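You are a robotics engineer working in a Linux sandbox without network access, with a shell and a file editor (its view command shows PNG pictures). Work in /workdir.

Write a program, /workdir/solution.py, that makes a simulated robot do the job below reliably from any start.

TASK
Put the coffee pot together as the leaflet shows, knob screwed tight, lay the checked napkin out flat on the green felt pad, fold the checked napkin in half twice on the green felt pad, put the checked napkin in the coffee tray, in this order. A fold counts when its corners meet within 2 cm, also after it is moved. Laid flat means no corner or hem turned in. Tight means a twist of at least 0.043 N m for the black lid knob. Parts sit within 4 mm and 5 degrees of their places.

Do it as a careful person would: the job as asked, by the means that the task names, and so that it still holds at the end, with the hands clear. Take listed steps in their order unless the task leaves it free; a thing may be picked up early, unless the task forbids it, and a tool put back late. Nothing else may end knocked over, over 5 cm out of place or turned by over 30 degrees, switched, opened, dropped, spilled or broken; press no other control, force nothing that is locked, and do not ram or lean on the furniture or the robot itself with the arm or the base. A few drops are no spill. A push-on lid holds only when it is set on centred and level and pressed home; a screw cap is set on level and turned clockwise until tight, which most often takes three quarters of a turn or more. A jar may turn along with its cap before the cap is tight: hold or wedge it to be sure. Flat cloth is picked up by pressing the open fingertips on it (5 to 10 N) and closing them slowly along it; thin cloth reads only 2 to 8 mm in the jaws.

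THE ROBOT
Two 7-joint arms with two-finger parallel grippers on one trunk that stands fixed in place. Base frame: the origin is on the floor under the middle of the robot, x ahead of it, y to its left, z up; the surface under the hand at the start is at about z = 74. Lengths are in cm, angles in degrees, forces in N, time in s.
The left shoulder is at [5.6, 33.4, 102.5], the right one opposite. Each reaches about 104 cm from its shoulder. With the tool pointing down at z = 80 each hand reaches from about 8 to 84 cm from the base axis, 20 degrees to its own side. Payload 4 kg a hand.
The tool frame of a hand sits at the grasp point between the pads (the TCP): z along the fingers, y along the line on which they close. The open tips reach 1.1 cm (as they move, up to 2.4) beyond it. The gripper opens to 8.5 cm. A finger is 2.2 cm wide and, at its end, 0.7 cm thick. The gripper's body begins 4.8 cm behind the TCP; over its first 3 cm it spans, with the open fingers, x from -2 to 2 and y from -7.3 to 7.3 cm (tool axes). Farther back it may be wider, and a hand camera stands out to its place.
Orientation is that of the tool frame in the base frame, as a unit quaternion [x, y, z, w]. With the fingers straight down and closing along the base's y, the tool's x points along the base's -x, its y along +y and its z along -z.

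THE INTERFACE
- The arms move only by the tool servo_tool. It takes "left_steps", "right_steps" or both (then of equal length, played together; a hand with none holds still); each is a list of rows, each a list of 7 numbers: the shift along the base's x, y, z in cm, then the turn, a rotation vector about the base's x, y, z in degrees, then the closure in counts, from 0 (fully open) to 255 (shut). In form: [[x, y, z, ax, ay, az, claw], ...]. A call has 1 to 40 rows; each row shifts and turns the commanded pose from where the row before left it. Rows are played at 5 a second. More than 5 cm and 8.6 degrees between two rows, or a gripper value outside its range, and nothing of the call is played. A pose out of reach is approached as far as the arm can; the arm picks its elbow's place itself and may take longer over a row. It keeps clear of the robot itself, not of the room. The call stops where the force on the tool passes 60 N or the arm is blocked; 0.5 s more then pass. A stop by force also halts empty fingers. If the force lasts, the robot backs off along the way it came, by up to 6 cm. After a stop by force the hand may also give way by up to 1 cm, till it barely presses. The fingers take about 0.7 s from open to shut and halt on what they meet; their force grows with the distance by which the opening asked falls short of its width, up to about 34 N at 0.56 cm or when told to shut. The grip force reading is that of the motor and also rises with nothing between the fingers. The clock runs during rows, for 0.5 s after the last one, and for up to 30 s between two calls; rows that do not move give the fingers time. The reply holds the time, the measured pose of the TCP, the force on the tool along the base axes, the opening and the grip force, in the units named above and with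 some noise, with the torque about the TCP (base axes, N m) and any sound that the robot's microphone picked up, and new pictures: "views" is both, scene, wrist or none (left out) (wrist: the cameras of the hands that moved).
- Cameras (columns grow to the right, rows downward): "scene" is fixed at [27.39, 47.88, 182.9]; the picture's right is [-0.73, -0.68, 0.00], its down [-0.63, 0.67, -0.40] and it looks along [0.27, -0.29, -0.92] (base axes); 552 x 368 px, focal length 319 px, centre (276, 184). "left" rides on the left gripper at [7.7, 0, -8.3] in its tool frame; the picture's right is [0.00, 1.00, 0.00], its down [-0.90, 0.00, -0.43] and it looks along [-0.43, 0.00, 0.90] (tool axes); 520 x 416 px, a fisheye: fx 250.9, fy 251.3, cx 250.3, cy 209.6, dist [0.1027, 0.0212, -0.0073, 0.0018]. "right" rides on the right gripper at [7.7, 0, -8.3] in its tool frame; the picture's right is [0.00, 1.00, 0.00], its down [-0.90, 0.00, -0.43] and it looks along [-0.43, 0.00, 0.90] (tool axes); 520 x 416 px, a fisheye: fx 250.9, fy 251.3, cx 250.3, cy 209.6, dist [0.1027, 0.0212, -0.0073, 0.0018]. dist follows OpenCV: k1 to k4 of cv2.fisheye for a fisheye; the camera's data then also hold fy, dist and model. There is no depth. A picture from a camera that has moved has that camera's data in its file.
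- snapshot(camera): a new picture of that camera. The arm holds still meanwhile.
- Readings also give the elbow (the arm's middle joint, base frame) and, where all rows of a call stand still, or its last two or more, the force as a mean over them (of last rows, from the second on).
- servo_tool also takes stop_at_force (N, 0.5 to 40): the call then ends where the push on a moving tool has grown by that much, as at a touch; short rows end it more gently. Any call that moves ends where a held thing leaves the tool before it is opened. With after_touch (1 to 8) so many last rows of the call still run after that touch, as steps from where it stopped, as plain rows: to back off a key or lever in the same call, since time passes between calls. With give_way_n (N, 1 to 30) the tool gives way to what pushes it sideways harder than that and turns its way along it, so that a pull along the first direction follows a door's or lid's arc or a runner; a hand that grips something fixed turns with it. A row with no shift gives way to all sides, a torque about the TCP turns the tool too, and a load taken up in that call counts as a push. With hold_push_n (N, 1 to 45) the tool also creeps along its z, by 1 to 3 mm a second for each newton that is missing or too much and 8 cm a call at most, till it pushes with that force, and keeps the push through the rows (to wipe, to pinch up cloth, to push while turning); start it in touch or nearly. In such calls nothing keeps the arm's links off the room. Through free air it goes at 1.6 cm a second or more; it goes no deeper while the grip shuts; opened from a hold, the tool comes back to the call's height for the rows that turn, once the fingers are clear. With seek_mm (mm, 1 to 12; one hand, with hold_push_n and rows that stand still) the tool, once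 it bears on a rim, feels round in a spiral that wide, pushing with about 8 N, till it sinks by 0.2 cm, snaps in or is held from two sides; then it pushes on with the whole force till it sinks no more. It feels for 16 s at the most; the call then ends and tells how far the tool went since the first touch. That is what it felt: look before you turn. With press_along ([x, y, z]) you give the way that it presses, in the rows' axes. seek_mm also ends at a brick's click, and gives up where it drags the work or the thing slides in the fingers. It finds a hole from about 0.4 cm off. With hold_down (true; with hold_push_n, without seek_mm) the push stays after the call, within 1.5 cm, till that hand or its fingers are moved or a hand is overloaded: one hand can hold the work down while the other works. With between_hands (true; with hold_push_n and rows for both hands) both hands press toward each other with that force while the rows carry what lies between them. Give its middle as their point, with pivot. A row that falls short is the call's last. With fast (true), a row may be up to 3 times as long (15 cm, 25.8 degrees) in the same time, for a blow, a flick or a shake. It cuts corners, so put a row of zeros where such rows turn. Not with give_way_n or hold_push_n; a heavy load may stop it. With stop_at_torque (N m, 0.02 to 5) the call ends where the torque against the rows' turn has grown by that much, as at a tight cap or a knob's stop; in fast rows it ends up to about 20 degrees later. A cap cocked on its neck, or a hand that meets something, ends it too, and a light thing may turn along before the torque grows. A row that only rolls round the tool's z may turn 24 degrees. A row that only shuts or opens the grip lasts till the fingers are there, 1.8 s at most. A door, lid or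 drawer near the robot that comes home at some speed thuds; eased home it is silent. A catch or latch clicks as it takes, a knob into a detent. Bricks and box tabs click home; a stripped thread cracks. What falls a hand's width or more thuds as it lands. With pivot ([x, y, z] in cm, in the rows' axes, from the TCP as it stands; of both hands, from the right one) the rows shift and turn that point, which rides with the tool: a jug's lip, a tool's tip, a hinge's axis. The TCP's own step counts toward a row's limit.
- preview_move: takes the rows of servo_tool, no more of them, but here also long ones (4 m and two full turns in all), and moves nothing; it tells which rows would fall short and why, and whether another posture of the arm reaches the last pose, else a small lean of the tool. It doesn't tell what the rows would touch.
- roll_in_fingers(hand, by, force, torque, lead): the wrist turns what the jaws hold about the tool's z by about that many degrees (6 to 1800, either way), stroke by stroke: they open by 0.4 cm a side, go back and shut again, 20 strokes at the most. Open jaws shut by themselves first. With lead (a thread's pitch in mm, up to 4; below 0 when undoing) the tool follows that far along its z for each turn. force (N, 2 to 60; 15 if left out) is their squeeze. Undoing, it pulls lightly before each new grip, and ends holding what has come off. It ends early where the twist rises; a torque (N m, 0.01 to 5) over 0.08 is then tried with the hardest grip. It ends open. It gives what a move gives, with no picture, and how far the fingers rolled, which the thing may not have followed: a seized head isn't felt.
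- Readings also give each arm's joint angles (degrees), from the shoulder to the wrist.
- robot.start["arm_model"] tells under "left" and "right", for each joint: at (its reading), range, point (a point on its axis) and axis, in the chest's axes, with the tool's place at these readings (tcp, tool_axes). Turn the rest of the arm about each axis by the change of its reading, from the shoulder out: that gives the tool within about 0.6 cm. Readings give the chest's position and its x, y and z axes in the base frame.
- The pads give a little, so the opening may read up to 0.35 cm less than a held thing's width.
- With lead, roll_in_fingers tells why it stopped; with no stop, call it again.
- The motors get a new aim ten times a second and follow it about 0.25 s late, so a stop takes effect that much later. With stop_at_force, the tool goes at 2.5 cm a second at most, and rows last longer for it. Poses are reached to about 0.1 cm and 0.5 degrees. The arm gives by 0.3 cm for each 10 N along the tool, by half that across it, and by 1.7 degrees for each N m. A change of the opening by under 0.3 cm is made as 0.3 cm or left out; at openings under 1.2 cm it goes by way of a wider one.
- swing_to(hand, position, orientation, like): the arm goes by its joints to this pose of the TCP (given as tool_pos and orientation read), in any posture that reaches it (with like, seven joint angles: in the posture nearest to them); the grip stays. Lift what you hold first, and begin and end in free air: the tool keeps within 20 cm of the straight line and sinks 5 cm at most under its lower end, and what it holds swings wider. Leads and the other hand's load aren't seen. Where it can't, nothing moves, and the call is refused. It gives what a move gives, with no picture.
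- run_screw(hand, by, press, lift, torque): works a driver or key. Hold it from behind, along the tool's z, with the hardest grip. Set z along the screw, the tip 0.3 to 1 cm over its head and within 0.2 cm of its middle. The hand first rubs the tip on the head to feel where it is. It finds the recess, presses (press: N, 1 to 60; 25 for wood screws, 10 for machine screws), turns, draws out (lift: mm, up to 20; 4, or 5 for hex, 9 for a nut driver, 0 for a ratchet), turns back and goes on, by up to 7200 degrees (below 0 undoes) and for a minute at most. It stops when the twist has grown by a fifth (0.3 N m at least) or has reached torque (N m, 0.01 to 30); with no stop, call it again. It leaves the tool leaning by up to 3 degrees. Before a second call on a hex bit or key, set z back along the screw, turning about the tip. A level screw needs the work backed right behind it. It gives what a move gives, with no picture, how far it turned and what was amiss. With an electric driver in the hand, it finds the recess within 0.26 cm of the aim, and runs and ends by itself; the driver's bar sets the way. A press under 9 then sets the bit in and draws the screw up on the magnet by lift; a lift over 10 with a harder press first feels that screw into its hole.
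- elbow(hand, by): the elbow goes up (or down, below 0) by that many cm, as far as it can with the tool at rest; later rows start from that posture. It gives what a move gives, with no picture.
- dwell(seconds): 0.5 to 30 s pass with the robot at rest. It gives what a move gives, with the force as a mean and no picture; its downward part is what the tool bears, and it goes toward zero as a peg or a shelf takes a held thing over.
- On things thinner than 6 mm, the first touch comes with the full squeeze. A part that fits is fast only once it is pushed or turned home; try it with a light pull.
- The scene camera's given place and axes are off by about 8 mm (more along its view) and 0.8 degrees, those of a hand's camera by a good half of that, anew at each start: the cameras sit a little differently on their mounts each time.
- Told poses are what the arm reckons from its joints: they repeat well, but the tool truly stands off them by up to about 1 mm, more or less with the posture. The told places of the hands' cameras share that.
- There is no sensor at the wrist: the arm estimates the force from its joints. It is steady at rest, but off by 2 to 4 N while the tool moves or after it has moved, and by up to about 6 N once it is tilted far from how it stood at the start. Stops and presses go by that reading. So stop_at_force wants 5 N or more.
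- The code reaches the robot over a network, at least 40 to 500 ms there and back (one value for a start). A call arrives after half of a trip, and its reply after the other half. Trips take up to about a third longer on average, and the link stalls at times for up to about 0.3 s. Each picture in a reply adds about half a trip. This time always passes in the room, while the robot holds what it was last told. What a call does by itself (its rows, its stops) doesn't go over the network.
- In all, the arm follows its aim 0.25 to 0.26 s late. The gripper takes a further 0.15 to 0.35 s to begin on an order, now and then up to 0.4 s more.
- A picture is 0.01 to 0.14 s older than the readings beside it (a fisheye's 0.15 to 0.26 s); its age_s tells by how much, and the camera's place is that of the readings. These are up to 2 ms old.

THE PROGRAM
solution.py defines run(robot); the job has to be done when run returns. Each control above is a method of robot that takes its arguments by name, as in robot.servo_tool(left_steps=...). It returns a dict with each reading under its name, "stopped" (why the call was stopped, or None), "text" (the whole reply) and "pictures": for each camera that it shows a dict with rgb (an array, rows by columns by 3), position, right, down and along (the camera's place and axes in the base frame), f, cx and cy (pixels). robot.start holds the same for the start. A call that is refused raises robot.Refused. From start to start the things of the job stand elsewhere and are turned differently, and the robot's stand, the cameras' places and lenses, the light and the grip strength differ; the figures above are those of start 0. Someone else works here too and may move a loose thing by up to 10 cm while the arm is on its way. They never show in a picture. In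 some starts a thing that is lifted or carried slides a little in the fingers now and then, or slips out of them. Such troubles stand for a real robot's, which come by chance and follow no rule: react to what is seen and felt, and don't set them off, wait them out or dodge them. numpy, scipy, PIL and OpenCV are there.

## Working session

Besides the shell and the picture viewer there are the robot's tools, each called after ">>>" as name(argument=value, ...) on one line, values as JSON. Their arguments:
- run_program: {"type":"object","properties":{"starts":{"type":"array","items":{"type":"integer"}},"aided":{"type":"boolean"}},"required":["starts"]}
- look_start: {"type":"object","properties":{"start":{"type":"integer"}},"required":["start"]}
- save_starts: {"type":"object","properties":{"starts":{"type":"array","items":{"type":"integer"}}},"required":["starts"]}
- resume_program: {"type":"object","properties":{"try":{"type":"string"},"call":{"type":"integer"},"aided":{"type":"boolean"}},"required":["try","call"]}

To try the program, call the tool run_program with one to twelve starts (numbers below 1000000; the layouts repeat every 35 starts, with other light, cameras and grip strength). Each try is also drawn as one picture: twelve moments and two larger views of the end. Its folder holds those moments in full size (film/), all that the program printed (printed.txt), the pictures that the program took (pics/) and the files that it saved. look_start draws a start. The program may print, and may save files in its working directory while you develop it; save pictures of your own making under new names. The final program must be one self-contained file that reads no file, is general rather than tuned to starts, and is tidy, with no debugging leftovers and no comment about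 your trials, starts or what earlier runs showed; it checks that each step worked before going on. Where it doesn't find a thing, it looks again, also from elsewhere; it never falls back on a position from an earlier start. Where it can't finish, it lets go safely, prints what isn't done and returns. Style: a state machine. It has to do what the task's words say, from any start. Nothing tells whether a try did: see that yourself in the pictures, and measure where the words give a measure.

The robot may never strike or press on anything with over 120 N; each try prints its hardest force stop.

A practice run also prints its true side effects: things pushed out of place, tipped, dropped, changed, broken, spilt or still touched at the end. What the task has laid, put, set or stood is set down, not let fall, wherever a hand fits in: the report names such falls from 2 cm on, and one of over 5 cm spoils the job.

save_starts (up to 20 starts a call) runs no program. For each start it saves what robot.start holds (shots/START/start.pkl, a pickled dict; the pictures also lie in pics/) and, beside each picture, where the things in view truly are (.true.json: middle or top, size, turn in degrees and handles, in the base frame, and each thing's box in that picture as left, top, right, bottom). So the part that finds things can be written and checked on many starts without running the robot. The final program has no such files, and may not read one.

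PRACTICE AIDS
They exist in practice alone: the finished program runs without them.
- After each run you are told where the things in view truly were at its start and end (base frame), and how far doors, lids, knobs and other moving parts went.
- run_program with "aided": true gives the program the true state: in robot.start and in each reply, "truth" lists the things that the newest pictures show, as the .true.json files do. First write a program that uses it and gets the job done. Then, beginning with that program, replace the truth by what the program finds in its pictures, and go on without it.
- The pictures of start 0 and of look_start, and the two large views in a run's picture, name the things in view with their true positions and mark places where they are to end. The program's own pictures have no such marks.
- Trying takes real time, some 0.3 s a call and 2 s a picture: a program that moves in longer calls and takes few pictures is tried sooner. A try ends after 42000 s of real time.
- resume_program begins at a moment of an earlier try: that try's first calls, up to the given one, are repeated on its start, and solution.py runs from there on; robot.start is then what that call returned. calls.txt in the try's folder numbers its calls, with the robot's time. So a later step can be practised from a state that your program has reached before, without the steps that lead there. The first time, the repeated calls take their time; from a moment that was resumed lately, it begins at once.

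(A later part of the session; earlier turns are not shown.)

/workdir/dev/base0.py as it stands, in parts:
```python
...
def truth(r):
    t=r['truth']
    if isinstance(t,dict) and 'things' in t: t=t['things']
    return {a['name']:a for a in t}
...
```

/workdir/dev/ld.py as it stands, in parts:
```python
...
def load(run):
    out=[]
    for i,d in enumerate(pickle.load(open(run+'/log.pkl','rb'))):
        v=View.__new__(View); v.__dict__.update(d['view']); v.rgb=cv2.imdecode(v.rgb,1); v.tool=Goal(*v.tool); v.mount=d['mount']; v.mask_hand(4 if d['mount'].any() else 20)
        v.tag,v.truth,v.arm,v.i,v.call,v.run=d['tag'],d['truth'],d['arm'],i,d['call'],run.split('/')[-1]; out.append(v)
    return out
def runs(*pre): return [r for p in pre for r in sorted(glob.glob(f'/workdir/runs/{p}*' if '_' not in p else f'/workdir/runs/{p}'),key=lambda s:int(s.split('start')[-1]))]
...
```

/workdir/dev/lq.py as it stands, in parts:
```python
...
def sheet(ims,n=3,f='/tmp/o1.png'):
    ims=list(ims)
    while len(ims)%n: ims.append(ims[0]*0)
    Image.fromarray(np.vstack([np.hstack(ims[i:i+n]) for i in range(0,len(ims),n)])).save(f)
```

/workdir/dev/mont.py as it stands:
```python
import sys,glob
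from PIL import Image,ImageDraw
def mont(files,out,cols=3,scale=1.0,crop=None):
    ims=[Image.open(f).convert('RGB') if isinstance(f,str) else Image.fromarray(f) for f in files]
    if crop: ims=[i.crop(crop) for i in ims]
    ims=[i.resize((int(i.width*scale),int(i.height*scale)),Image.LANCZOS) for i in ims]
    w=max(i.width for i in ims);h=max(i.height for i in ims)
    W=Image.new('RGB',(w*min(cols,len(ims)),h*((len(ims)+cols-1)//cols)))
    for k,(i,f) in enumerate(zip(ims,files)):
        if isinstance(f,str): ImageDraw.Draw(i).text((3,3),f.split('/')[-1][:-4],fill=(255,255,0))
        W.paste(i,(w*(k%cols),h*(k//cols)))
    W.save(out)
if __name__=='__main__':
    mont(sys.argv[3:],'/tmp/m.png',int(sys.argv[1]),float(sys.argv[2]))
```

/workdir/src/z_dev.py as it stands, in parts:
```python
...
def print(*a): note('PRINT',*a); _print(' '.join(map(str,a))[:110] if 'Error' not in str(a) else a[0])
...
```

```bash
cd /workdir && sed -n 1800,2200p dev/final.py
```

```text
        self.check_hold(goals)
        yaws = {arm: np.clip(yaw + rotations[arm] + 15 * arm.side, -135, 135) - 15 * arm.side for arm, yaw in yaws.items()}
        self.bear(self.abreast(yaws, width, (-8, 37)), rest=2)
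        self.check_hold(goals)
        rig.move({rig.right: [Goal(rig.right.pos + [0, width - 42, 0])]}, step=0.4, stop_at_force=7)
        width = min(norm(rig.left.fingertips - rig.right.fingertips) - 0.6, 35)
        self.check_hold(goals)
        self.bear(self.abreast(yaws, width, (TABLE_EDGE - 4, 36), (TABLE_EDGE - 4, 19)), step=3, rest=3)
        self.bear(self.laying_paths(yaws, width), step=2.5)
        self.release(goals)
        self.misses, self.laid = 0, True
        return self.assess

    def square_up(self):
        """Presses lightly with both hands, and so slides the napkin straight and to the middle of the pad."""
        self.slides += 1
        self.slide([*self.shape.centre, self.shape.yaw], [*self.home, self.pad.yaw])
        self.room.napkin = self.pad.centre
        return self.assess

    def smooth(self):
        """Strokes the curled corners flat. One that lies too near the pot or the tray is first drawn away from it."""
        shape, centre = self.shape, self.shape.centre
        for k in np.flatnonzero(shape.missing >= CURLED):
            arm = self.rig.left if k > 1 else self.rig.right
            for shift in np.outer((0, 3, 6), unit(shape.centre - shape.corners[k])):
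                paths = self.stroking_paths(arm, shape.corners[k] + shift, shape.centre + shift)
                if self.is_clear(paths):
                    before, centre = centre, shape.centre + shift
                    if norm(centre - before) > 1:
                        self.slide([*before, shape.yaw], [*centre, shape.yaw])
                    self.hover({hand: path[1] for hand, path in paths.items()})
                    self.rig.move(paths, step=1.2)
                    break
        self.strokes += 1
        return self.assess


NEAR, FAR = [3, 0], [2, 1]  # the left and right corners of a Quadrangle's ends
JAWS_OUT = 1.2  # from the table's edge to the middle of the jaws
CREEP = ((0.1, 0.2), (0.3, 0.25))  # by which the upper layers of each fold go on, ahead and to the left, as they settle


def side_goal(arm, tips, lean, flip, gap=SHUT, toe=0.0):
    """The goal with the fingertips there, pointing inward from the arm's own side.

    flip rolls the jaws away from the robot, and toe turns the fingers away from it.
    """
    axes = turn(UP * arm.side * toe) @ attitude(arm.side * flip, (0, -arm.side * lean))
    return Goal(tips - tip_length(gap) * axes[:, 2], axes, gap)


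def carried(points, marks, moved):
    """Where two points go when the two marks that they belong to are moved."""
    return Rectangle(moved, bearing(moved[0] - moved[1]) - bearing(marks[0] - marks[1]), None).place(points - marks)


class EdgeWork(ClothWork):
    """Slides the napkin's near end just over the table's edge, where the jaws can take its corners by their faces.

    The napkin has been folded so many times. Its end overhangs by so much, and the fingertips reach in by bite.
    """

    patience = 16
    folds, bite = 0, 2.3

    def __init__(self, rig, leeway):
        super().__init__(rig)
        self.hands, self.leeway = rig.arms, leeway
        self.cloth = self.shape = self.ends = None
        self.turned = self.folds == 0

    @property
    def length(self):
        return SIDE / 2 if self.folds == 2 else SIDE

    @property
    def overhang(self):
        """More layers need more of it, and droop less. After a miss it is varied."""
        return (1.1, 1.7, 2.2)[self.folds] + (0, 0.35, -0.35)[self.visits["recover"]]

    @property
    def piece(self):
        """The Rectangle that stands on the near corners."""
        left, right = self.ends
        yaw = float(wrap(bearing(left - right) - 90))
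        return Rectangle((left + right + self.length * heading(yaw)) / 2, yaw, np.array([self.length, norm(left - right)]))

    def measure(self):
        self.cloth = self.look_at_cloth()
        self.shape = self.cloth.quadrangle()
        self.ends = self.shape.corners[NEAR]

    def check_size(self, folds, lengthwise):
        wanted = SIDE / np.array([(1, 1), (1, 2) if lengthwise else (2, 1), (2, 2)][folds])
        if np.abs(self.shape.hems - np.tile(wanted * 1.015, 2)).max() > 2 or self.shape.waviness > 2:
            raise Spoilt("the napkin does not lie as it should after %d folds" % folds)

    def follow(self, views, end, expected, reach):
        """Where the two corners of one end have got to since the piece was measured, by the pattern near them."""
        corners = self.shape.corners[end]
        marks = Rectangle(corners, self.shape.yaw, None).place(np.array([(8, 4), (-4, 4), (-4, -4), (8, -4)])[end])
        moved = [find_again(self.cloth.view, view, at(mark, PAD_TOP + 0.12 * 2 ** self.folds), guess, reach)[0]
                 for view, mark, guess in zip(views, marks, carried(marks, corners, expected))]
        return carried(corners, marks, np.array(moved))

    def slide(self, *poses):
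        """Moves the piece through the poses: folded by the spread fingers of one hand, whole by two hands at its leading end."""
        if self.folds:
            self.shove(poses, {self.rig.right: [0.5, 0]}, 8.4, -90 * (self.folds == 1))
        else:
            lead = 8 if poses[-1][0] > poses[0][0] + 1 else -8
            self.shove(poses, {arm: [lead, 10 * arm.side] for arm in self.rig.arms})
        self.room.napkin = np.array(poses[-1][:2])

    def at_edge(self, *stations):
        """Paths that take the lower fingertips through the stations.

        A station is: out from the table's edge, in from the cloth's side, height, gap and toe.
        """
        def goal(arm, side, out, inside, height, gap, toe):
            lower = side_goal(arm, at(self.pad.place([TABLE_EDGE - out, side - arm.side * inside]), TABLE + height), 55, 0, gap, toe)
            return lower._replace(pos=lower.pos + arm.side * gap / 2 * lower.axes[:, 1])

        sides = dict(zip(self.rig.arms, (self.ends - self.pad.centre) @ self.pad.axes[1]))
        return {arm: [goal(arm, sides[arm], *station) for station in stations] for arm in self.hands}

    # The states.

    def begin(self):
        return self.assess

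    def recover(self):
        following = super().recover()
        if self.visits["recover"] > 2:
            raise Spoilt("the napkin's end cannot be taken")
        return following

    def assess(self):
        self.measure()
        if self.turned and self.pad.beyond(self.ends).max() > 0:
            return self.draw_back
        self.check_size(self.folds, self.turned)
        return self.slide_to_edge if self.turned else self.quarter_turn

    def draw_back(self):
        self.slide(*([*self.shape.centre + ahead * self.pad.axes[0], self.shape.yaw] for ahead in (0, 7)))
        return self.assess

    def quarter_turn(self):
        """Turns the piece clockwise, which brings its loose corners to the near right."""
        middle = self.pad.place([-0.5, -0.5])
        self.slide([*self.shape.centre, self.shape.yaw + 90], [*middle, 80], [*middle, -2])
        self.turned = True
        return self.assess

    def slide_to_edge(self):
        centre = self.pad.place([TABLE_EDGE - self.overhang + self.length / 2, (-2.6, -7, -5)[self.folds]])
        ready = Rectangle(centre, self.pad.yaw, self.piece.size)
        for _ in range(3):
            self.slide(*([*piece.centre, piece.yaw] for piece in (self.piece, ready)))
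            views = [self.view_napkin()] * 2
            far = self.follow(views, FAR, ready.corners[FAR], 5)
            self.ends = self.follow(views, NEAR, carried(self.shape.corners[NEAR], self.shape.corners[FAR], far), 1.7)
            if (np.abs(self.ends - ready.corners[NEAR]) < [0.6 if self.folds else 0.3, 1.5]).all():
                return self.grip_end
        return self.assess

    def grip_end(self):
        """The lower fingers come up the table's face under the drooping corners, and stroke them outward."""
        rig, droop = self.rig, self.overhang + 0.5
        for arm, (goal,) in self.at_edge((-2, -8, 21, 7.5, 4)).items():
            rig.swing(arm, goal)
        rig.go(self.at_edge((0, -1.8, 3, 7.5, 4)))
        rig.go(self.at_edge((1.9, -1.8, 1, 7.5, 8), (1.7, -1.8, -droop, 7.5, 10), (JAWS_OUT, 3.6, -2.5 - droop, 7.5, 10)), step=1.2, rest=1)
        rig.go(self.at_edge((JAWS_OUT, self.bite + 0.4, -1.6, 6, 6), (JAWS_OUT, self.bite, 0, 2.2, 2)), step=0.3, rest=2)
        for arm, path in reversed(self.at_edge((JAWS_OUT, self.bite, 0, SHUT, 2)).items()):
            rig.go({arm: path}, step=0.6, rest=4)
        self.check_hold(self.hands)
        return self.carry


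class Folding(EdgeWork):
    """Halves the napkin by turning its near end over onto its far end."""

    def __init__(self, rig, leeway, folds):
        self.folds = folds
        super().__init__(rig, leeway)

    def over_piece(self, far, *stations, inside=EdgeWork.bite, gap=SHUT):
        """Paths that take the near corners through the stations (back from the far corners, height, flip, most lean).

        Where the two ends differ in width, the loose corners of a folded piece, on the right, are the ones to meet.
        """
        left, right = far
        half = self.piece.size[1] / 2
        end = Rectangle(right + half * unit(left - right) if self.folds else (left + right) / 2, bearing(left - right) - 90, None)
        spare = dict(zip(self.hands, TABLE_EDGE - JAWS_OUT - (self.ends - self.pad.centre) @ self.pad.axes[0]))

        def goal(arm, back, height, flip, most):
            tips = at(end.place([-back - spare[arm], arm.side * (half - inside)]) - CREEP[self.folds], PAD_TOP + height)
            options = []
            for lean, short in sorted(itertools.product(range(most, -15, -5), range(0, 60, 10)), key=lambda way: way[1] - way[0]):
                wide = side_goal(arm, tips + [0, arm.side * (inside + 0.5), 0], lean, flip - short)
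                options.append((min(self.ease(arm, wide), 90 - arm.posture(wide)[6]), lean, flip - short))
                if options[-1][0] > 0.2:
                    break
            return side_goal(arm, tips, *max(options)[1:], gap)

        return {arm: [goal(arm, *station) for station in stations] for arm in self.hands}

    # The states.

    def carry(self):
        """The jaws roll with the slope of the cloth, lest it pleat behind them.

        Lifting draws the far end nearer, so on the way down the cameras look where that has come to rest.
        """
        rig, trail = self.rig, (22.3, 20.9)[self.folds]
        far = self.ends + (self.overhang + trail - (2.8, 1)[self.folds]) * self.pad.axes[0]
        self.bear(self.over_piece(far, (trail + 0.5, 5, 20, 60), (trail, 17, 70, 75), (17, 15.2, 90, 75), (13, 13.8, 102, 75),
                                  (9.5, 12.3, 114, 75), (8, 11.4, 140, 60)), step=1.5, rest=2)
        far = self.follow([rig.picture(arm) for arm in rig.arms], FAR, far, 1.9)
        self.room.napkin = np.mean(far, 0) - SIDE / 4 * self.pad.axes[0]
        self.bear(self.over_piece(far, (6, 9.7, 127, 75), (3.3, 6.6, 140, 72), (1.6, 4.2, 152, 66), (0, 1.2, 172, 56)), step=1.0, rest=1)
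        self.release(self.hands)
        rig.move(self.over_piece(far, (12, 22, 100, 45), inside=-4, gap=2.8))
        for arm in rig.arms:
            rig.swing(arm, self.rest_goal(arm))
        return self.check

    def check(self):
        """Layers that miss each other make the piece too long, leave a step in its corner, or shift its pattern."""
        if not self.folds:
            self.room.flat = self.cloth
        self.measure()
        self.check_size(self.folds + 1, False)
        excess = self.shape.hems[::2 - self.folds].max() - SIDE / 2 - (0.85, 1.25)[self.folds]
        step = self.shape.missing[FAR[self.folds:]].max()
        behind = setback(self.room.flat, self.cloth, self.shape.corners[1]) if self.folds else 0
        if max(excess, step - (1.15, 0.8)[self.folds], step + behind - 1.3) > self.leeway:
            raise Spoilt("the corners of the fold do not meet")


class Stowing(EdgeWork):
    """Holds the napkin's four corners together and tows it by them: over the table, over the rim and into the tray."""

    folds, bite = 2, 2.8

    def __init__(self, rig, leeway):
        super().__init__(rig, leeway)
        self.arm = rig.right
        self.hands = [self.arm]
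        self.onward = None

    def towing_goal(self, tips, way, most):
        """The goal for towing that way. The jaws lean ahead as far as they can, lest the held corners hang back over the rest."""
        yaw = min(way + 140, bearing(self.arm.outward(tips)) + 160)
        options = []
        for ahead, aside in sorted(itertools.product(range(most, -30, -5), range(0, 45, 5)), key=lambda lean: abs(lean[1] - 20) / 4 - lean[0]):
            goal = fingertips_at(tips, attitude(yaw, ahead * heading(yaw + 90) - aside * heading(yaw)), SHUT)
            options.append((self.ease(self.arm, goal), goal))
            if options[-1][0] > 0.3:
                break
        return max(options, key=lambda option: option[0])[1]

    def tow_path(self):
        """Goals that swing the napkin round, draw it along a curve into the tray, and lower its corners there.

        The napkin cuts the bend, so the curve ends a little wide of the tray's middle.
        """
        tray, start, onward = self.room.tray, self.piece.centre, self.onward
        end = tray.centre + np.interp(onward, [15, 60], [0.3, 2.0]) * heading(-45)
        controls = np.array([start, start + 10 * heading(-50), end - 22 * heading(onward), end])
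        shares = np.linspace(0, 1, 200)[:, None]
        curve = np.array([1, 3, 3, 1]) * shares ** np.arange(4) * (1 - shares) ** np.arange(3, -1, -1) @ controls
        middles, ways = np.r_[[start] * 3, curve[19::15]], np.r_[-110, -85, -60, bearing(np.diff(curve, axis=0))[18::15]]
        path = []
        for count, (middle, way) in enumerate(zip(middles, ways)):
            tips = middle + np.interp(count, [10, 15], [9, 5.5]) * heading(way)
            height = np.interp(tray.beyond(tips), [4, 14], [np.interp(count, [12, 15], [8.5, 5.5]), 2.5])
            path.append(self.towing_goal(at(tips, TABLE + height), way, max(50 - 5 * count, 20)))
        return path + [self.towing_goal(at(tips + 1.5 * heading(onward), TRAY_FLOOR + 1), onward, 20)]

    # The states.

    def begin(self):
        return self.assess if self.sight_tray(self.room.tray.centre + self.search_shift("begin")) else self.begin

    def carry(self):
        """Brings the left hand's camera to where it keeps the tray in sight, and sets out for one of its diagonals.

        The shorter the way, the more the napkin lags behind the bend.
        """
        tray = self.room.tray
        self.rig.travel(self.rig.left, Goal(at(self.pad.place([-4, 12]), TABLE + 47), attitude(45, (25, -25)), OPEN))
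        lag = np.interp(tray.centre[0] - self.pad.centre[0], [15, 27], [8, -8])
        self.onward = wrap(tray.yaw + lag + 20, 90) + 18
        self.turned = False
        self.bear({self.arm: self.tow_path()[:9]}, step=1.5, rest=1)
        return self.tow

    def tow(self):
        """Goes on by a few stations toward where the tray is now; over the last few the arm hides it."""
        arm, before = self.arm, self.room.tray
        tray = find_tray(self.rig.picture(self.rig.left), before.centre, self.pad, 12, 0.55)
        if tray and norm(tray.centre - before.centre) > 1.5:
            self.room.tray = tray
            self.onward += wrap(tray.yaw - before.yaw, 90)
        *path, last, _ = self.tow_path()
        ahead = [goal for goal in path if norm(goal.pos - last.pos) < norm(arm.pos - last.pos) - 2] + [last]
        arriving = len(ahead) < 6
        self.bear({arm: [Goal(at(arm.pos, max(arm.pos[2], ahead[0].pos[2])))] + ahead[:5 if arriving else 3]}, step=1.5, rest=2)
        self.check_hold([arm])
        return self.lay_down if arriving else self.tow

    def lay_down(self):
        arm, onward = self.arm, self.onward
        self.bear({arm: self.tow_path()[-1:]}, step=0.8)
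        outward = unit(heading(onward) + heading(yaw_and_lean(arm.axes)[0] - 90))
        sweep = [(0, 0.3)] * 4 + [(2.5, 0.3), (4, 3), (3, 9)]
        self.bear({arm: [arm.within_reach(Goal(arm.pos + at(ahead * outward, up), arm.axes, 2.0)) for ahead, up in sweep]}, step=0.8)
        return self.check

    def check(self):
        view = self.view_tray(self.room.tray.centre)
        self.room.tray = tray = find_tray(view, self.room.tray.centre, self.pad, 12, 0.55) or self.room.tray
        cloth = StowedCloth(view, tray.centre, self.room)
        shape = cloth.quadrangle()
        leading = np.argmax(shape.corners @ heading(self.onward))
        step, behind = shape.missing[leading] - 1.1, setback(self.room.flat, cloth, shape.corners[leading]) - 0.9
        likeness = max(find_again(self.cloth.view, view, at(self.shape.centre, TRAY_FLOOR + 0.5), cloth.centre, 2.5, turned, 6)[1]
                       for turned in range(120, 240, 2))
        if not 0.86 < cloth.area / (SIDE / 2) ** 2 < 1.2 or likeness < 0.75 or max(step, behind) > self.leeway:
            raise Spoilt("the napkin does not lie folded in the tray")


# ---------------------------------------------------------------- the job

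class Job(Machine):
    """The steps of the task in their order, each done by a machine of its own."""

    patience = 10
    DUTIES = ("putting the coffee pot together", "laying the napkin out flat", "folding the napkin twice",
              "putting the napkin in the tray")

    def __init__(self, rig):
        super().__init__(rig)
        self.done = 0

    @property
    def leeway(self):
        """The folds are judged strictly at first, and a little less so with each new attempt."""
        return 0.035 * (self.visits["spread"] - 1)

    def step(self, machine, following, done):
        """Runs a step's machine. A napkin that has come into disorder is laid out anew."""
        try:
            if not machine.run():
                return self.withdraw
        except Spoilt as spoilt:
            print(spoilt)
            self.done = 1
            return self.spread
        self.done = done
        return following

    # The states.

    def begin(self):
        return self.step(Bearings(self.rig), self.assemble, 0)

    def assemble(self):
        return self.step(Assembly(self.rig), self.spread, 1)

    def spread(self):
        return self.step(Spreading(self.rig), self.fold, 2)

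    def fold(self):
        return self.step(Folding(self.rig, self.leeway, 0), self.fold_again, 2)

    def fold_again(self):
        return self.step(Folding(self.rig, self.leeway, 1), self.stow, 3)

    def stow(self):
        return self.step(Stowing(self.rig, self.leeway), self.withdraw, 4)

    def withdraw(self):
        for arm in self.rig.arms:
            self.park(arm)

    def recover(self):
        self.abandon()
        return self.withdraw


def run(robot):
    job = Job(Rig(robot))
    job.run()
    if job.done < len(job.DUTIES):
        print("Not done: %s." % "; ".join(job.DUTIES[job.done:]))
```

```bash
cd /workdir && ls runs/121_start56 runs/127_start351 && ls runs/121_start56/pics | tail -30 && cat dev/x_206.py && cat dev/lq.py && cat dev/x_asm.py && cat dev/mk.sh && cat src/z_dev.py
```

```text
runs/121_start56:
calls.txt
film
film.png
log.pkl
log.txt
pics
printed.txt
solution.py

runs/127_start351:
calls.txt
film
film.png
log.pkl
log.txt
pics
printed.txt
solution.py
249_left.json
249_left.png
251_left.json
251_left.png
253_left.json
253_left.png
258_left.json
258_left.png
260_left.json
260_left.png
262_left.json
262_left.png
265_left.json
265_left.png
267_left.json
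267_left.png
269_left.json
269_left.png
271_left.json
271_left.png
276_left.json
276_left.png
278_left.json
278_left.png
281_left.json
281_left.png
283_left.json
283_left.png
285_left.json
285_left.png

def run(robot):
    rig=Rig(robot); r=rig.room
    r.pad=Rectangle(np.array([58.0,5.3]),0.,np.array([38.9,38.4])); r.tray=Rectangle(np.array([76.1,-30.9]),4,np.array([21,22.5])); r.napkin=r.pad.centre
    rig.left.mount=np.array([-0.407, 0.043, -0.078, 0.106, 0.118, 0.147])
    a=Assembly(rig); a.spout=heading(93); pot=np.array([71.25,30.05])
    a.record(POT,at(pot,74.))
    for p in LEAFLET[:-1]: a.record(p,at(pot,74+p.seat)); a.stack.append(p)
    _print('done',a.run()); a.park(rig.left)
"""left-hand views from an unaided run's pics, on the dev lib"""
from ld import *
import json,os
from types import SimpleNamespace as NS
from PIL import Image
CAM=np.c_[[0,1,0],[-0.9026,0,-0.4305],[-0.4305,0,0.9026]]
def pics(run,hand='left'):
    d=glob.glob('/workdir/runs/%s'%run)[0]+'/pics/'; out={}
    for f in sorted([f for f in os.listdir(d) if f.endswith(hand+'.png')],key=lambda f:int(f.split('_')[0])):
        p=json.load(open(d+f[:-3]+'json')); p['file']=d+f; n=int(f.split('_')[0])
        if n: out[n]=p
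    return out
def view(p,mount,gap=OPEN):
    p=dict(p,rgb=np.array(Image.open(p['file']).convert('RGB')))
    ax=np.c_[p['right'],p['down'],p['along']]@CAM.T
    return View(p,NS(pos=np.array(p['position'])-ax@CAMERA_AT,axes=ax,gap=gap,mount=mount))
def setup(run):
    P=pics(run); vs=[view(p,np.zeros(6)) for p in list(P.values())[:5]]
    mount,pad,mis=calibrate(vs,find_pad(vs[-1]))
    return P,mount,pad
def sheet(ims,n=3,f='/tmp/o1.png'):
    ims=list(ims)
    while len(ims)%n: ims.append(ims[0]*0)
    Image.fromarray(np.vstack([np.hstack(ims[i:i+n]) for i in range(0,len(ims),n)])).save(f)

def spread(self): keep(self.rig); self.done=4; return None
Job.spread=spread
#!/bin/bash
# usage: mk.sh [experiment files]  -> dev build of solution.py
cd /workdir; cat $(ls src/[a-y]_*.py) "$@" src/z_dev.py > solution.py; cat $(ls src/[a-y]_*.py) > dev/lib.py; python3 -m py_compile solution.py && wc -l solution.py


# ---- development only
import pickle as _pk, time as _tm, traceback as _tb
_LOG=[]; _F=open('log.txt','w'); _T0=_tm.time(); TRUTH={}; _CLK=[0]
def note(*a):
    s=' '.join(np.array2string(x,precision=2,suppress_small=True,max_line_width=300).replace('\n','') if isinstance(x,np.ndarray) else f'{x:.2f}' if isinstance(x,float) else str(x) for x in a)
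    _F.write(f'[{_CLK[0]:.0f}|{_tm.time()-_T0:.0f}] '+s+'\n'); _F.flush()
class _Spy:
    def __init__(s,r):
        s._r=r; s.Refused=r.Refused; s.start=dict(r.start); s.n=0
        if 'left_tool_pos' not in s.start: s.start.update(r.dwell(seconds=.5)); s.n=1
        if 'arm_model' not in s.start: s.start['arm_model']=_MODEL
        s._truth(s.start)
    def _truth(s,r):
        t=r.get('truth')
        if isinstance(t,dict): t=t.get('things')
        for a in t or []: TRUTH[a['name']]=a
    def __getattr__(s,k):
        f=getattr(s._r,k)
        def g(**kw):
            r=f(**kw); s.n+=1; s._truth(r)
            if k!='snapshot' and 'clock' in r:
                _CLK[0]=r['clock']
                hs=[h for h in('left','right') if h+'_steps' in kw or kw.get('hand')==h] or ['left','right']
                note(f'   #{s.n}',k,{a:b for a,b in kw.items() if 'steps' not in a and a not in('orientation','like','position','hand')} or '',*[f"|{h[0]} {r[h+'_tool_pos']} F{r[h+'_contact_force']} T{r[h+'_torque'][2]} g{r[h+'_finger_gap']} q{np.round(r[h+'_joint angles']).astype(int).tolist()} E{r[h+'_elbow'][1]:.0f}" for h in hs],('STOP '+r['stopped'][:90]) if r['stopped'] else '',
                  ' / '.join(l for l in r['text'].split('\n') if not l.startswith(('left','right','clock','chest','truth')))[:400])
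            return r
        return g
_pic=Rig.picture
def _picture(s,arm):
    v=_pic(s,arm); import sys
    f=sys._getframe(1); tag=[]
    while f and len(tag)<4: tag.append(f.f_code.co_name); f=f.f_back
    d=dict(v.__dict__); d['tool']=tuple(v.tool); d.pop('free'); d['rgb']=cv2.imencode('.png',v.rgb)[1]
    _LOG.append(dict(view=d,arm=arm.name,mount=arm.mount.copy(),tag=getattr(s,'tag',None) or '<'.join(tag),truth=dict(TRUTH),call=s.robot.n)); note(f'   #{s.robot.n} pic',len(_LOG)-1,arm.name,_LOG[-1]['tag'])
    return v
Rig.picture=_picture
_NAMES={'pot':'blue enamel pot','filter chamber':'filter chamber','tamper':'coffee tamper','water sieve':'water sieve','lid':'enamel lid','knob':'black lid knob'}
def err(part,centre,arm=None):
    t=TRUTH.get(_NAMES[part.name]); return None if t is None else np.r_[(centre-t['centre'])@(np.eye(3) if arm is None else arm.axes),t['tilt']]
def _wrap(cls):
    import functools
    r=cls.run
    class C(Counter):
        def __setitem__(s,k,v): note('STATE',k,v); Counter.__setitem__(s,k,v)
    def run(s): s.visits=C(); return r(s)
    cls.run=run
_wrap(Machine)
_print=print
def print(*a): note('PRINT',*a); _print(' '.join(map(str,a))[:110] if 'Error' not in str(a) else a[0])
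_run=run
def run(robot):
    try: _run(_Spy(robot))
    except Exception: note(_tb.format_exc()); print(_tb.format_exc()[-600:])
    finally: _pk.dump(_LOG,open('log.pkl','wb')); note('end'); _F.flush()
_MODEL={'left': {'point': [[6.0, 33.0, -12.84], [5.62, 33.38, 0.0], [13.08, 41.57, 17.9], [20.69, 48.84, 36.13], [36.96, 36.12, 33.21], [45.36, 29.88, 31.55], [45.38, 29.89, 14.81]], 'tcp': [45.4, 29.91, 0.6]}, 'right': {'point': [[6.0, -33.0, -12.84], [6.3, -33.45, 0.0], [11.54, -30.74, 20.2], [15.99, -27.03, 40.44], [29.9, -12.36, 35.34], [37.18, -5.12, 32.73], [37.25, -5.12, 15.98]], 'tcp': [37.31, -5.14, 1.78]}}
def keep(rig): note('KEEP',repr(dict(pad=[np.array(a).tolist() for a in rig.room.pad],tray=[np.array(a).tolist() for a in rig.room.tray],mounts=[a.mount.tolist() for a in rig.arms],posts={k:[(np.array(p[0]).tolist(),float(p[1]),float(p[2])) for p in v] for k,v in rig.room.posts.items()})))
def report(what,shape):
    c=np.array(TRUTH.get('checked napkin',{}).get('own_corners',np.zeros((4,3)))); d=np.sort(norm(c[:,None]-c)[np.triu_indices(4,1)])
    note(what,'gaps',d[:2] if what=='FOLD1' else d[-1],'hems',shape.hems,'miss',shape.missing,shape.waviness,c)
def NAP(): return np.array(TRUTH.get('checked napkin',{}).get('own_corners',np.zeros((4,3))))
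def shot(rig,arm,what):
    rig.tag='trial'; rig.picture(arm); rig.tag=None; c=NAP(); note('TRIAL',what,[a.gap for a in rig.arms],c)
def both(rig,what,arms):
    if PICS:
        rig.tag='trial'
        for a in arms: rig.picture(a)
    rig.tag=None; note('TRIAL',what,[a.gap for a in rig.arms],NAP())
def watch(rig,what):
    if PICS>1 and what=='turn': rig.travel(rig.left, viewpoint(at(rig.right.pos, TABLE), 45, -90, 50 * heading(-90)))
    if PICS>1 and what=='hang': rig.travel(rig.left, rig.left.within_reach(viewpoint(at(rig.room.tray.centre, TABLE+8), 48, -70, 60 * heading(-70))))
    both(rig,what,rig.arms if PICS>1 else [rig.right])
PICS=globals().get('PICS',1)
```

```bash
cd /workdir && tail -60 runs/121_start56/log.txt | cut -c1-220; echo ------; tail -70 runs/127_start351/log.txt | cut -c1-220
```

```text
[428|433] PRINT pick: the lid is not where it was
[428|433] STATE recover 7
[430|435]    #217 servo_tool  |l [44.96, 24.48, 80.25] F[2.9, 1.6, -2.7] T-0.03 g3.96 q[14, 33, 2, 114, -2, 32, 2] E28  
[431|436]    #218 servo_tool  |l [44.93, 24.52, 84.29] F[1.8, 0.5, -0.5] T-0.05 g3.96 q[14, 28, 2, 112, -2, 39, 2] E29  
[433|437]    #219 servo_tool  |l [44.84, 24.54, 89.3] F[2.6, 0.1, -1.2] T-0.14 g3.96 q[14, 23, 2, 109, -1, 48, 1] E30  
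[433|437] STATE survey 7
[435|438]    #220 servo_tool  |l [45.49, 30.6, 104.06] F[2.2, 1.1, 0.3] T-0.01 g8.53 q[10, 3, 7, 106, 0, 57, -4] E33  
[435|439]    #221 pic 76 left look<survey<run<run
[438|441]    #222 servo_tool  |l [57.81, 32.66, 102.46] F[4.3, 0.4, 0.0] T-0.03 g8.53 q[6, 14, 8, 101, -3, 40, 2] E32  
[438|442]    #223 pic 77 left look<survey<run<run
[441|444]    #224 servo_tool  |l [53.45, 41.27, 103.66] F[3.5, 0.4, -1.1] T0.21 g8.53 q[5, 14, 12, 95, 7, 56, 3] E33  
[441|445]    #225 pic 78 left look<survey<run<run
[445|447]    #226 servo_tool  |l [49.4, 2.64, 104.15] F[2.6, 2.1, -0.8] T0.0 g8.53 q[41, 23, 2, 80, 9, 66, -42] E23  
[445|448]    #227 pic 79 left look<survey<run<run
[445|449] survey pot [71.02 20.81 91.  ] 0.59
[445|450] survey lid [44.41 24.44 74.  ] 0.32
[449|452]    #228 servo_tool  |l [39.06, 25.63, 97.95] F[4.2, -0.5, -0.7] T-0.03 g8.53 q[20, -1, 7, 123, 0, 44, 0] E34  
[449|454]    #229 pic 80 left look<look_down_on<survey<run
[449|454] closer lid [44.64 24.59 74.  ] 0.52
[449|454] survey knob [60.32 38.12 74.  ] 0.53
[449|454] STATE appraise 8
[449|454] STATE pick 8
[453|457]    #230 servo_tool  |l [37.16, 26.23, 81.59] F[2.3, 1.3, 1.3] T0.11 g8.53 q[17, 25, 6, 128, -5, 28, 5] E28  
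[453|458]    #231 pic 81 left take<pick<run<run
[453|458] sight lid [44.94 24.49 74.  ] 0.35
[456|460]    #232 servo_tool  |l [44.91, 24.5, 80.25] F[2.7, 0.2, -0.4] T0.15 g2.52 q[16, 33, 5, 114, -6, 33, 5] E27  
[456|461]    #233 pic 82 left take<pick<run<run
[456|461] sight lid [43.29 25.5  74.  ] 0.18
[456|461] PRINT pick: the lid is not where it was
[456|461] STATE recover 8
[458|462]    #234 servo_tool  |l [44.91, 24.49, 80.26] F[2.7, 0.2, -0.4] T0.13 g4.04 q[16, 33, 5, 115, -6, 33, 5] E27  
[460|463]    #235 servo_tool  |l [44.96, 24.47, 84.32] F[2.1, 3.0, -2.2] T-0.23 g4.04 q[16, 28, 6, 112, -4, 40, 5] E28  
[461|464]    #236 servo_tool  |l [44.86, 24.49, 89.26] F[1.4, 0.9, -0.2] T-0.04 g4.04 q[17, 23, 6, 109, -4, 48, 4] E29  
[461|464] STATE survey 8
[464|466]    #237 servo_tool  |l [52.44, 28.75, 104.15] F[2.5, -0.8, -0.4] T0.16 g8.48 q[15, 12, 11, 95, -1, 59, -4] E31  
[464|467]    #238 pic 83 left look<survey<run<run
[466|469]    #239 servo_tool  |l [64.83, 30.72, 102.47] F[3.4, -0.9, 0.2] T0.04 g8.48 q[11, 23, 12, 88, -7, 45, 3] E30  
[466|470]    #240 pic 84 left look<survey<run<run
[469|471]    #241 servo_tool  |l [60.47, 39.47, 103.65] F[5.2, -1.3, -0.6] T0.05 g8.48 q[10, 23, 17, 82, 2, 60, 4] E31  
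[469|473]    #242 pic 85 left look<survey<run<run
[473|475]    #243 servo_tool  |l [56.4, 0.76, 103.98] F[3.4, -0.8, 0.5] T0.21 g8.48 q[43, 33, 12, 65, 1, 72, -34] E18  
[473|476]    #244 pic 86 left look<survey<run<run
[473|477] survey pot [71.1  20.76 91.  ] 0.46
[473|477] survey lid [43.92 24.48 74.  ] 0.24
[478|480]    #245 servo_tool  |l [38.55, 25.64, 98.01] F[4.3, -0.4, 0.7] T-0.11 g8.48 q[27, -2, 14, 123, 0, 44, 0] E34  
[478|481]    #246 pic 87 left look<look_down_on<survey<run
[478|481] closer lid [44.65 24.58 74.  ] 0.43
[478|482] survey knob [60.27 38.17 74.  ] 0.55
[478|482] STATE appraise 9
[480|483]    #247 servo_tool  |l [38.56, 25.64, 98.01] F[4.3, -0.4, 0.6] T-0.1 g8.48 q[27, -2, 14, 123, 0, 44, 0] E34  
[482|484]    #248 servo_tool  |l [37.58, 25.92, 101.94] F[2.7, 0.3, -0.5] T-0.21 g8.48 q[27, -6, 13, 119, 2, 53, -2] E35  
[483|485]    #249 servo_tool  |l [37.62, 25.86, 106.88] F[4.3, -0.6, -0.4] T-0.07 g8.48 q[27, -8, 12, 112, 2, 63, -2] E36  
[484|486]    #250 servo_tool  |r [48.01, -40.75, 107.98] F[0.4, -0.4, 0.5] T-0.25 g8.53 q[-16, 6, -4, 95, -3, 65, 13] E-35  
[486|487]    #251 servo_tool  |r [47.0, -40.75, 111.94] F[-0.1, -0.2, -0.9] T-0.18 g8.53 q[-17, 4, -4, 90, -3, 72, 14] E-34  
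[487|488]    #252 servo_tool  |r [46.99, -40.74, 116.9] F[0.9, -0.3, -0.6] T-0.02 g8.53 q[-16, 4, -3, 81, -3, 81, 13] E-34  
[487|488] STATE withdraw 1
[490|489]    #253 servo_tool  |l [48.0, 31.38, 108.03] F[1.6, 2.0, -0.9] T-0.2 g8.48 q[20, 5, 20, 97, -2, 64, 0] E32  
[492|491]    #254 servo_tool  |r [48.02, -40.72, 107.97] F[-0.5, 0.4, -0.3] T-0.15 g8.53 q[-16, 7, -4, 95, -3, 65, 13] E-35  
[492|491] PRINT Not done: putting the coffee pot together; laying the napkin out flat; folding the napkin twice; putting the napkin in the tray.
[492|491] end
------
[321|353]    #172 pic 65 left look<survey<run<run
[323|355]    #173 servo_tool  |l [58.75, 56.64, 102.5] F[0.0, 0.1, -1.7] T0.07 g8.48 q[-47, 25, -24, 86, -1, 48, 28] E46  
[323|356]    #174 pic 66 left look<survey<run<run
[326|358]    #175 servo_tool  |l [54.4, 65.48, 103.6] F[0.5, -1.6, -0.9] T0.22 g8.48 q[-44, 27, -16, 76, 10, 60, 26] E47  
[326|359]    #176 pic 67 left look<survey<run<run
[330|361]    #177 servo_tool  |l [50.32, 26.69, 104.08] F[2.9, -0.2, -1.7] T0.03 g8.48 q[-13, 12, -27, 97, 10, 58, -18] E36  
[330|362]    #178 pic 68 left look<survey<run<run
[330|363] survey pot [65.6  41.97 91.  ] 0.60
[330|363] survey lid [56.63 41.86 74.  ] 0.06
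[334|366]    #179 servo_tool  |l [51.26, 40.98, 97.95] F[1.3, -0.3, -0.7] T0.12 g8.48 q[-25, 16, -20, 103, 8, 48, -8] E38  
[334|367]    #180 pic 69 left look<look_down_on<survey<run
[334|367] closer lid [57.64 41.17 74.  ] 0.04
[334|367] STATE inspect 5
[336|369]    #181 servo_tool  |l [60.35, 41.01, 108.24] F[-0.1, -1.1, -1.0] T0.04 g8.48 q[-22, 24, -21, 73, 11, 71, -8] E40  
[336|370]    #182 pic 70 left look<look_down_on<inspect<run
[336|370] inspect lid [-3.78  1.5  18.  ] 0.01 ERR [ 5.95  3.76 15.45 58.  ]
[336|370] atop [-3.54  1.61 18.9 ] 0.01
[336|370] STATE survey 7
[339|372]    #183 servo_tool  |l [40.42, 50.46, 104.11] F[2.4, -2.7, -0.4] T0.17 g8.48 q[-50, 4, -18, 106, -8, 59, 36] E35  
[339|373]    #184 pic 71 left look<survey<run<run
[342|374]    #185 servo_tool  |l [52.78, 52.55, 102.46] F[-0.6, -0.6, -2.9] T0.14 g8.48 q[-45, 15, -19, 99, -9, 45, 33] E41  
[342|375]    #186 pic 72 left look<survey<run<run
[344|377]    #187 servo_tool  |l [48.47, 61.24, 103.65] F[1.9, -0.7, -1.3] T0.05 g8.48 q[-44, 17, -14, 91, 6, 55, 28] E42  
[344|377]    #188 pic 73 left look<survey<run<run
[348|380]    #189 servo_tool  |l [44.4, 22.53, 104.07] F[0.6, -0.7, -1.8] T0.07 g8.48 q[-9, 6, -30, 104, 9, 58, -25] E34  
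[348|381]    #190 pic 74 left look<survey<run<run
[348|382] survey pot [65.53 41.94 91.  ] 0.64
[348|382] survey lid [56.57 41.91 74.  ] 0.05
[352|385]    #191 servo_tool  |l [51.22, 41.04, 97.92] F[0.5, 0.0, -1.3] T0.09 g8.48 q[-28, 17, -22, 103, 9, 48, -8] E39  
[352|386]    #192 pic 75 left look<look_down_on<survey<run
[352|386] closer lid [56.83 41.66 74.  ] 0.05
[352|386] STATE inspect 6
[355|388]    #193 servo_tool  |l [60.3, 41.01, 108.22] F[1.9, -2.2, -1.6] T0.16 g8.48 q[-22, 24, -21, 73, 10, 71, -7] E40  
[355|389]    #194 pic 76 left look<look_down_on<inspect<run
[355|389] inspect lid [-3.78  1.47 18.  ] 0.01 ERR [ 5.95  3.73 15.45 58.  ]
[355|389] atop [-3.54  1.57 18.9 ] 0.01
[355|389] STATE survey 8
[358|390]    #195 servo_tool  |l [47.41, 48.58, 104.13] F[1.6, -1.6, -2.5] T0.18 g8.48 q[-43, 12, -22, 97, -1, 59, 22] E39  
[358|391]    #196 pic 77 left look<survey<run<run
[360|393]    #197 servo_tool  |l [59.8, 50.67, 102.45] F[0.7, -1.8, -0.7] T0.23 g8.48 q[-40, 23, -24, 90, 1, 46, 19] E44  
[360|394]    #198 pic 78 left look<survey<run<run
[363|395]    #199 servo_tool  |l [55.47, 59.33, 103.65] F[0.7, -2.3, -2.0] T0.14 g8.48 q[-38, 24, -16, 81, 12, 59, 19] E44  
[363|396]    #200 pic 79 left look<survey<run<run
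[366|399]    #201 servo_tool  |l [51.35, 20.65, 104.09] F[3.0, -1.3, -0.8] T0.1 g8.48 q[-3, 16, -27, 93, 14, 61, -28] E34  
[366|400]    #202 pic 80 left look<survey<run<run
[366|401] survey pot [65.65 41.98 91.  ] 0.44
[370|403]    #203 servo_tool  |l [60.3, 41.19, 105.94] F[0.2, 0.3, -0.7] T0.09 g8.48 q[-22, 25, -22, 76, 11, 67, -7] E40  
[370|404]    #204 pic 81 left look<look_down_on<survey<run
[370|404] closer pot [65.66 41.83 91.  ] 0.84
[370|404] survey lid [82.09 20.63 74.  ] 0.05
[374|407]    #205 servo_tool  |l [76.69, 21.42, 97.94] F[2.5, -3.0, -1.6] T0.15 g8.48 q[3, 53, -21, 40, 18, 76, -7] E32  
[374|408]    #206 pic 82 left look<look_down_on<survey<run
[374|408] closer lid [83.26 22.72 74.  ] 0.06
[374|408] STATE inspect 7
[377|410]    #207 servo_tool  |l [60.29, 41.06, 108.27] F[1.3, -0.2, -1.8] T0.1 g8.48 q[-21, 24, -21, 72, 10, 71, -7] E40  
[377|411]    #208 pic 83 left look<look_down_on<inspect<run
[377|411] inspect lid [-3.71  1.56 18.  ] 0.01 ERR [ 6.02  3.82 15.45 58.  ]
[377|411] atop [-3.47  1.66 18.9 ] 0.01
[377|411] STATE survey 9
[379|412]    #209 servo_tool  |l [60.3, 41.06, 108.26] F[1.3, -0.2, -1.8] T0.11 g8.48 q[-21, 24, -21, 72, 10, 71, -7] E40  
[380|413]    #210 servo_tool  |l [59.35, 40.98, 112.13] F[2.2, -0.9, -3.3] T0.04 g8.48 q[-21, 22, -21, 68, 9, 77, -6] E39  
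[381|414]    #211 servo_tool  |l [59.33, 40.94, 117.09] F[0.7, -0.1, -2.4] T0.03 g8.48 q[-20, 23, -20, 57, 9, 87, -5] E39  
[382|415]    #212 servo_tool  |r [48.0, -20.75, 107.97] F[-1.9, 0.8, 0.2] T0.05 g8.51 q[19, 8, -1, 93, 5, 66, -21] E-32  
[384|416]    #213 servo_tool  |r [47.08, -20.76, 111.86] F[-2.1, 0.8, -1.9] T0.14 g8.51 q[19, 6, -1, 88, 5, 72, -21] E-32  
[385|417]    #214 servo_tool  |r [47.03, -20.8, 116.87] F[-2.6, 0.6, -1.8] T0.12 g8.51 q[19, 6, -1, 79, 5, 81, -20] E-32  
[385|417] STATE withdraw 1
[388|418]    #215 servo_tool  |l [48.0, 51.25, 108.07] F[1.4, -0.3, -3.8] T0.12 g8.48 q[-43, 12, -19, 89, -2, 67, 25] E39  
[390|420]    #216 servo_tool  |r [47.99, -20.76, 108.04] F[-0.3, 0.3, -1.2] T0.23 g8.51 q[18, 8, -1, 93, 5, 66, -21] E-32  
[390|420] PRINT Not done: putting the coffee pot together; laying the napkin out flat; folding the napkin twice; putting the napkin in the tray.
[390|420] end
```

```bash
cd /workdir/dev && cat > t_lid.py <<'E'
from lq import *
A=load(runs('121_start56')[0]); B=load(runs('127_start351')[0])
print(A[80].truth['enamel lid']); print(B[69].truth['enamel lid'])
up=[v for v in A if 'take<pick' in v.tag]
for i,v in enumerate(A):
    t=v.truth.get('enamel lid')
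    if t and i<45: print(i,v.tag,np.round(t['centre'],1),t['tilt'])
sheet([A[80].rgb,A[81].rgb,A[82].rgb,B[69].rgb,B[70].rgb,B[74].rgb])
E
python3 t_lid.py; cat ld.py
```

```text
{'name': 'enamel lid', 'centre': [44.7, 24.6, 75.5], 'size': [9.2, 9.0, 3.1], 'yaw': 164.0, 'tilt': 158, 'foot_top_z': [72.0, 79.0]}
{'name': 'enamel lid', 'centre': [56.0, 39.6, 78.1], 'size': [9.2, 9.0, 3.1], 'yaw': -51.0, 'tilt': 58, 'foot_top_z': [72.2, 84.1]}
0 look<seek_pad<run<run [54.4 22.6 75.5] 0
1 look<calibrate_camera<run<run [54.4 22.6 75.5] 0
2 look<calibrate_camera<run<run [54.4 22.6 75.5] 0
3 look<calibrate_camera<run<run [54.4 22.6 75.5] 0
4 look<calibrate_camera<run<run [54.4 22.6 75.5] 0
5 look<calibrate_camera<run<run [54.4 22.6 75.5] 0
6 look<view_tray<sight_tray<seek_tray [54.4 22.6 75.5] 0
7 look<calibrate_camera<run<run [54.4 22.6 75.5] 0
8 look<calibrate_camera<run<run [54.4 22.6 75.5] 0
9 look<calibrate_camera<run<run [54.4 22.6 75.5] 0
10 look<calibrate_camera<run<run [54.4 22.6 75.5] 0
11 look<calibrate_camera<run<run [54.4 22.6 75.5] 0
12 look<survey<run<run [54.4 22.6 75.5] 0
13 look<survey<run<run [54.4 22.6 75.5] 0
14 look<survey<run<run [54.4 22.6 75.5] 0
15 look<look_down_on<measure_pot<run [54.4 22.6 75.5] 0
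16 take<draw_pot<run<run [54.4 22.6 75.5] 0
17 take<draw_pot<run<run [54.4 22.6 75.5] 0
18 take<draw_pot<run<run [54.4 22.6 75.5] 0
19 look<look_down_on<measure_pot<run [54.4 22.6 75.5] 0
20 look<look_down_on<appraise<run [54.4 22.6 75.5] 0
21 take<pick<run<run [54.4 22.6 75.5] 0
22 take<pick<run<run [54.4 22.6 75.5] 0
23 take<pick<run<run [54.4 22.6 75.5] 0
24 offer<run<run<step [54.4 22.6 75.5] 0
25 look<look_down_on<inspect<run [54.4 22.6 75.5] 0
26 take<pick<run<run [54.4 22.6 75.5] 0
27 take<pick<run<run [54.4 22.6 75.5] 0
28 take<pick<run<run [54.4 22.6 75.5] 0
29 offer<run<run<step [54.4 22.6 75.5] 0
30 look<look_down_on<inspect<run [54.4 22.6 75.5] 0
31 take<pick<run<run [54.4 22.6 75.5] 0
32 take<pick<run<run [54.4 22.6 75.5] 0
33 take<pick<run<run [54.4 22.6 75.5] 0
34 offer<run<run<step [54.4 22.6 75.5] 0
35 look<look_down_on<inspect<run [54.4 22.6 75.5] 0
36 take<pick<run<run [54.4 22.6 75.5] 0
37 take<pick<run<run [54.4 22.6 75.6] 0
38 look<survey<run<run [59.2 23.9 75.5] 0
39 look<survey<run<run [59.2 23.9 75.5] 0
40 look<survey<run<run [59.2 23.9 75.5] 0
41 trial [58.4 24.5 82.6] 0
42 look<survey<run<run [53.4 24.4 75.5] 0
43 look<survey<run<run [53.4 24.4 75.5] 0
44 look<survey<run<run [53.4 24.4 75.5] 0
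import pickle,glob,sys
sys.path.insert(0,'/workdir/dev')
import builtins; builtins.note=lambda *a:None
from lib import *
import lib
from mont import mont
np.set_printoptions(precision=2,suppress=True,linewidth=200)
def load(run):
    out=[]
    for i,d in enumerate(pickle.load(open(run+'/log.pkl','rb'))):
        v=View.__new__(View); v.__dict__.update(d['view']); v.rgb=cv2.imdecode(v.rgb,1); v.tool=Goal(*v.tool); v.mount=d['mount']; v.mask_hand(4 if d['mount'].any() else 20)
        v.tag,v.truth,v.arm,v.i,v.call,v.run=d['tag'],d['truth'],d['arm'],i,d['call'],run.split('/')[-1]; out.append(v)
    return out
def runs(*pre): return [r for p in pre for r in sorted(glob.glob(f'/workdir/runs/{p}*' if '_' not in p else f'/workdir/runs/{p}'),key=lambda s:int(s.split('start')[-1]))]
def label(im,s,y=12): im=np.ascontiguousarray(im); cv2.putText(im,s,(3,y),0,.45,(0,0,0),3); cv2.putText(im,s,(3,y),0,.45,(255,255,0),1); return im

def loadcal(run):
    V=load(run); M=pickle.load(open('/workdir/dev/mounts.pkl','rb'))
    for v in V:
        if not v.mount.any(): v.remount(M[run.split('start')[-1],v.arm][0]); v.mask_hand(4)
    return V
def disp(a): return np.ascontiguousarray(np.clip(a,0,255).astype(np.uint8)[::-1,::-1])
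```

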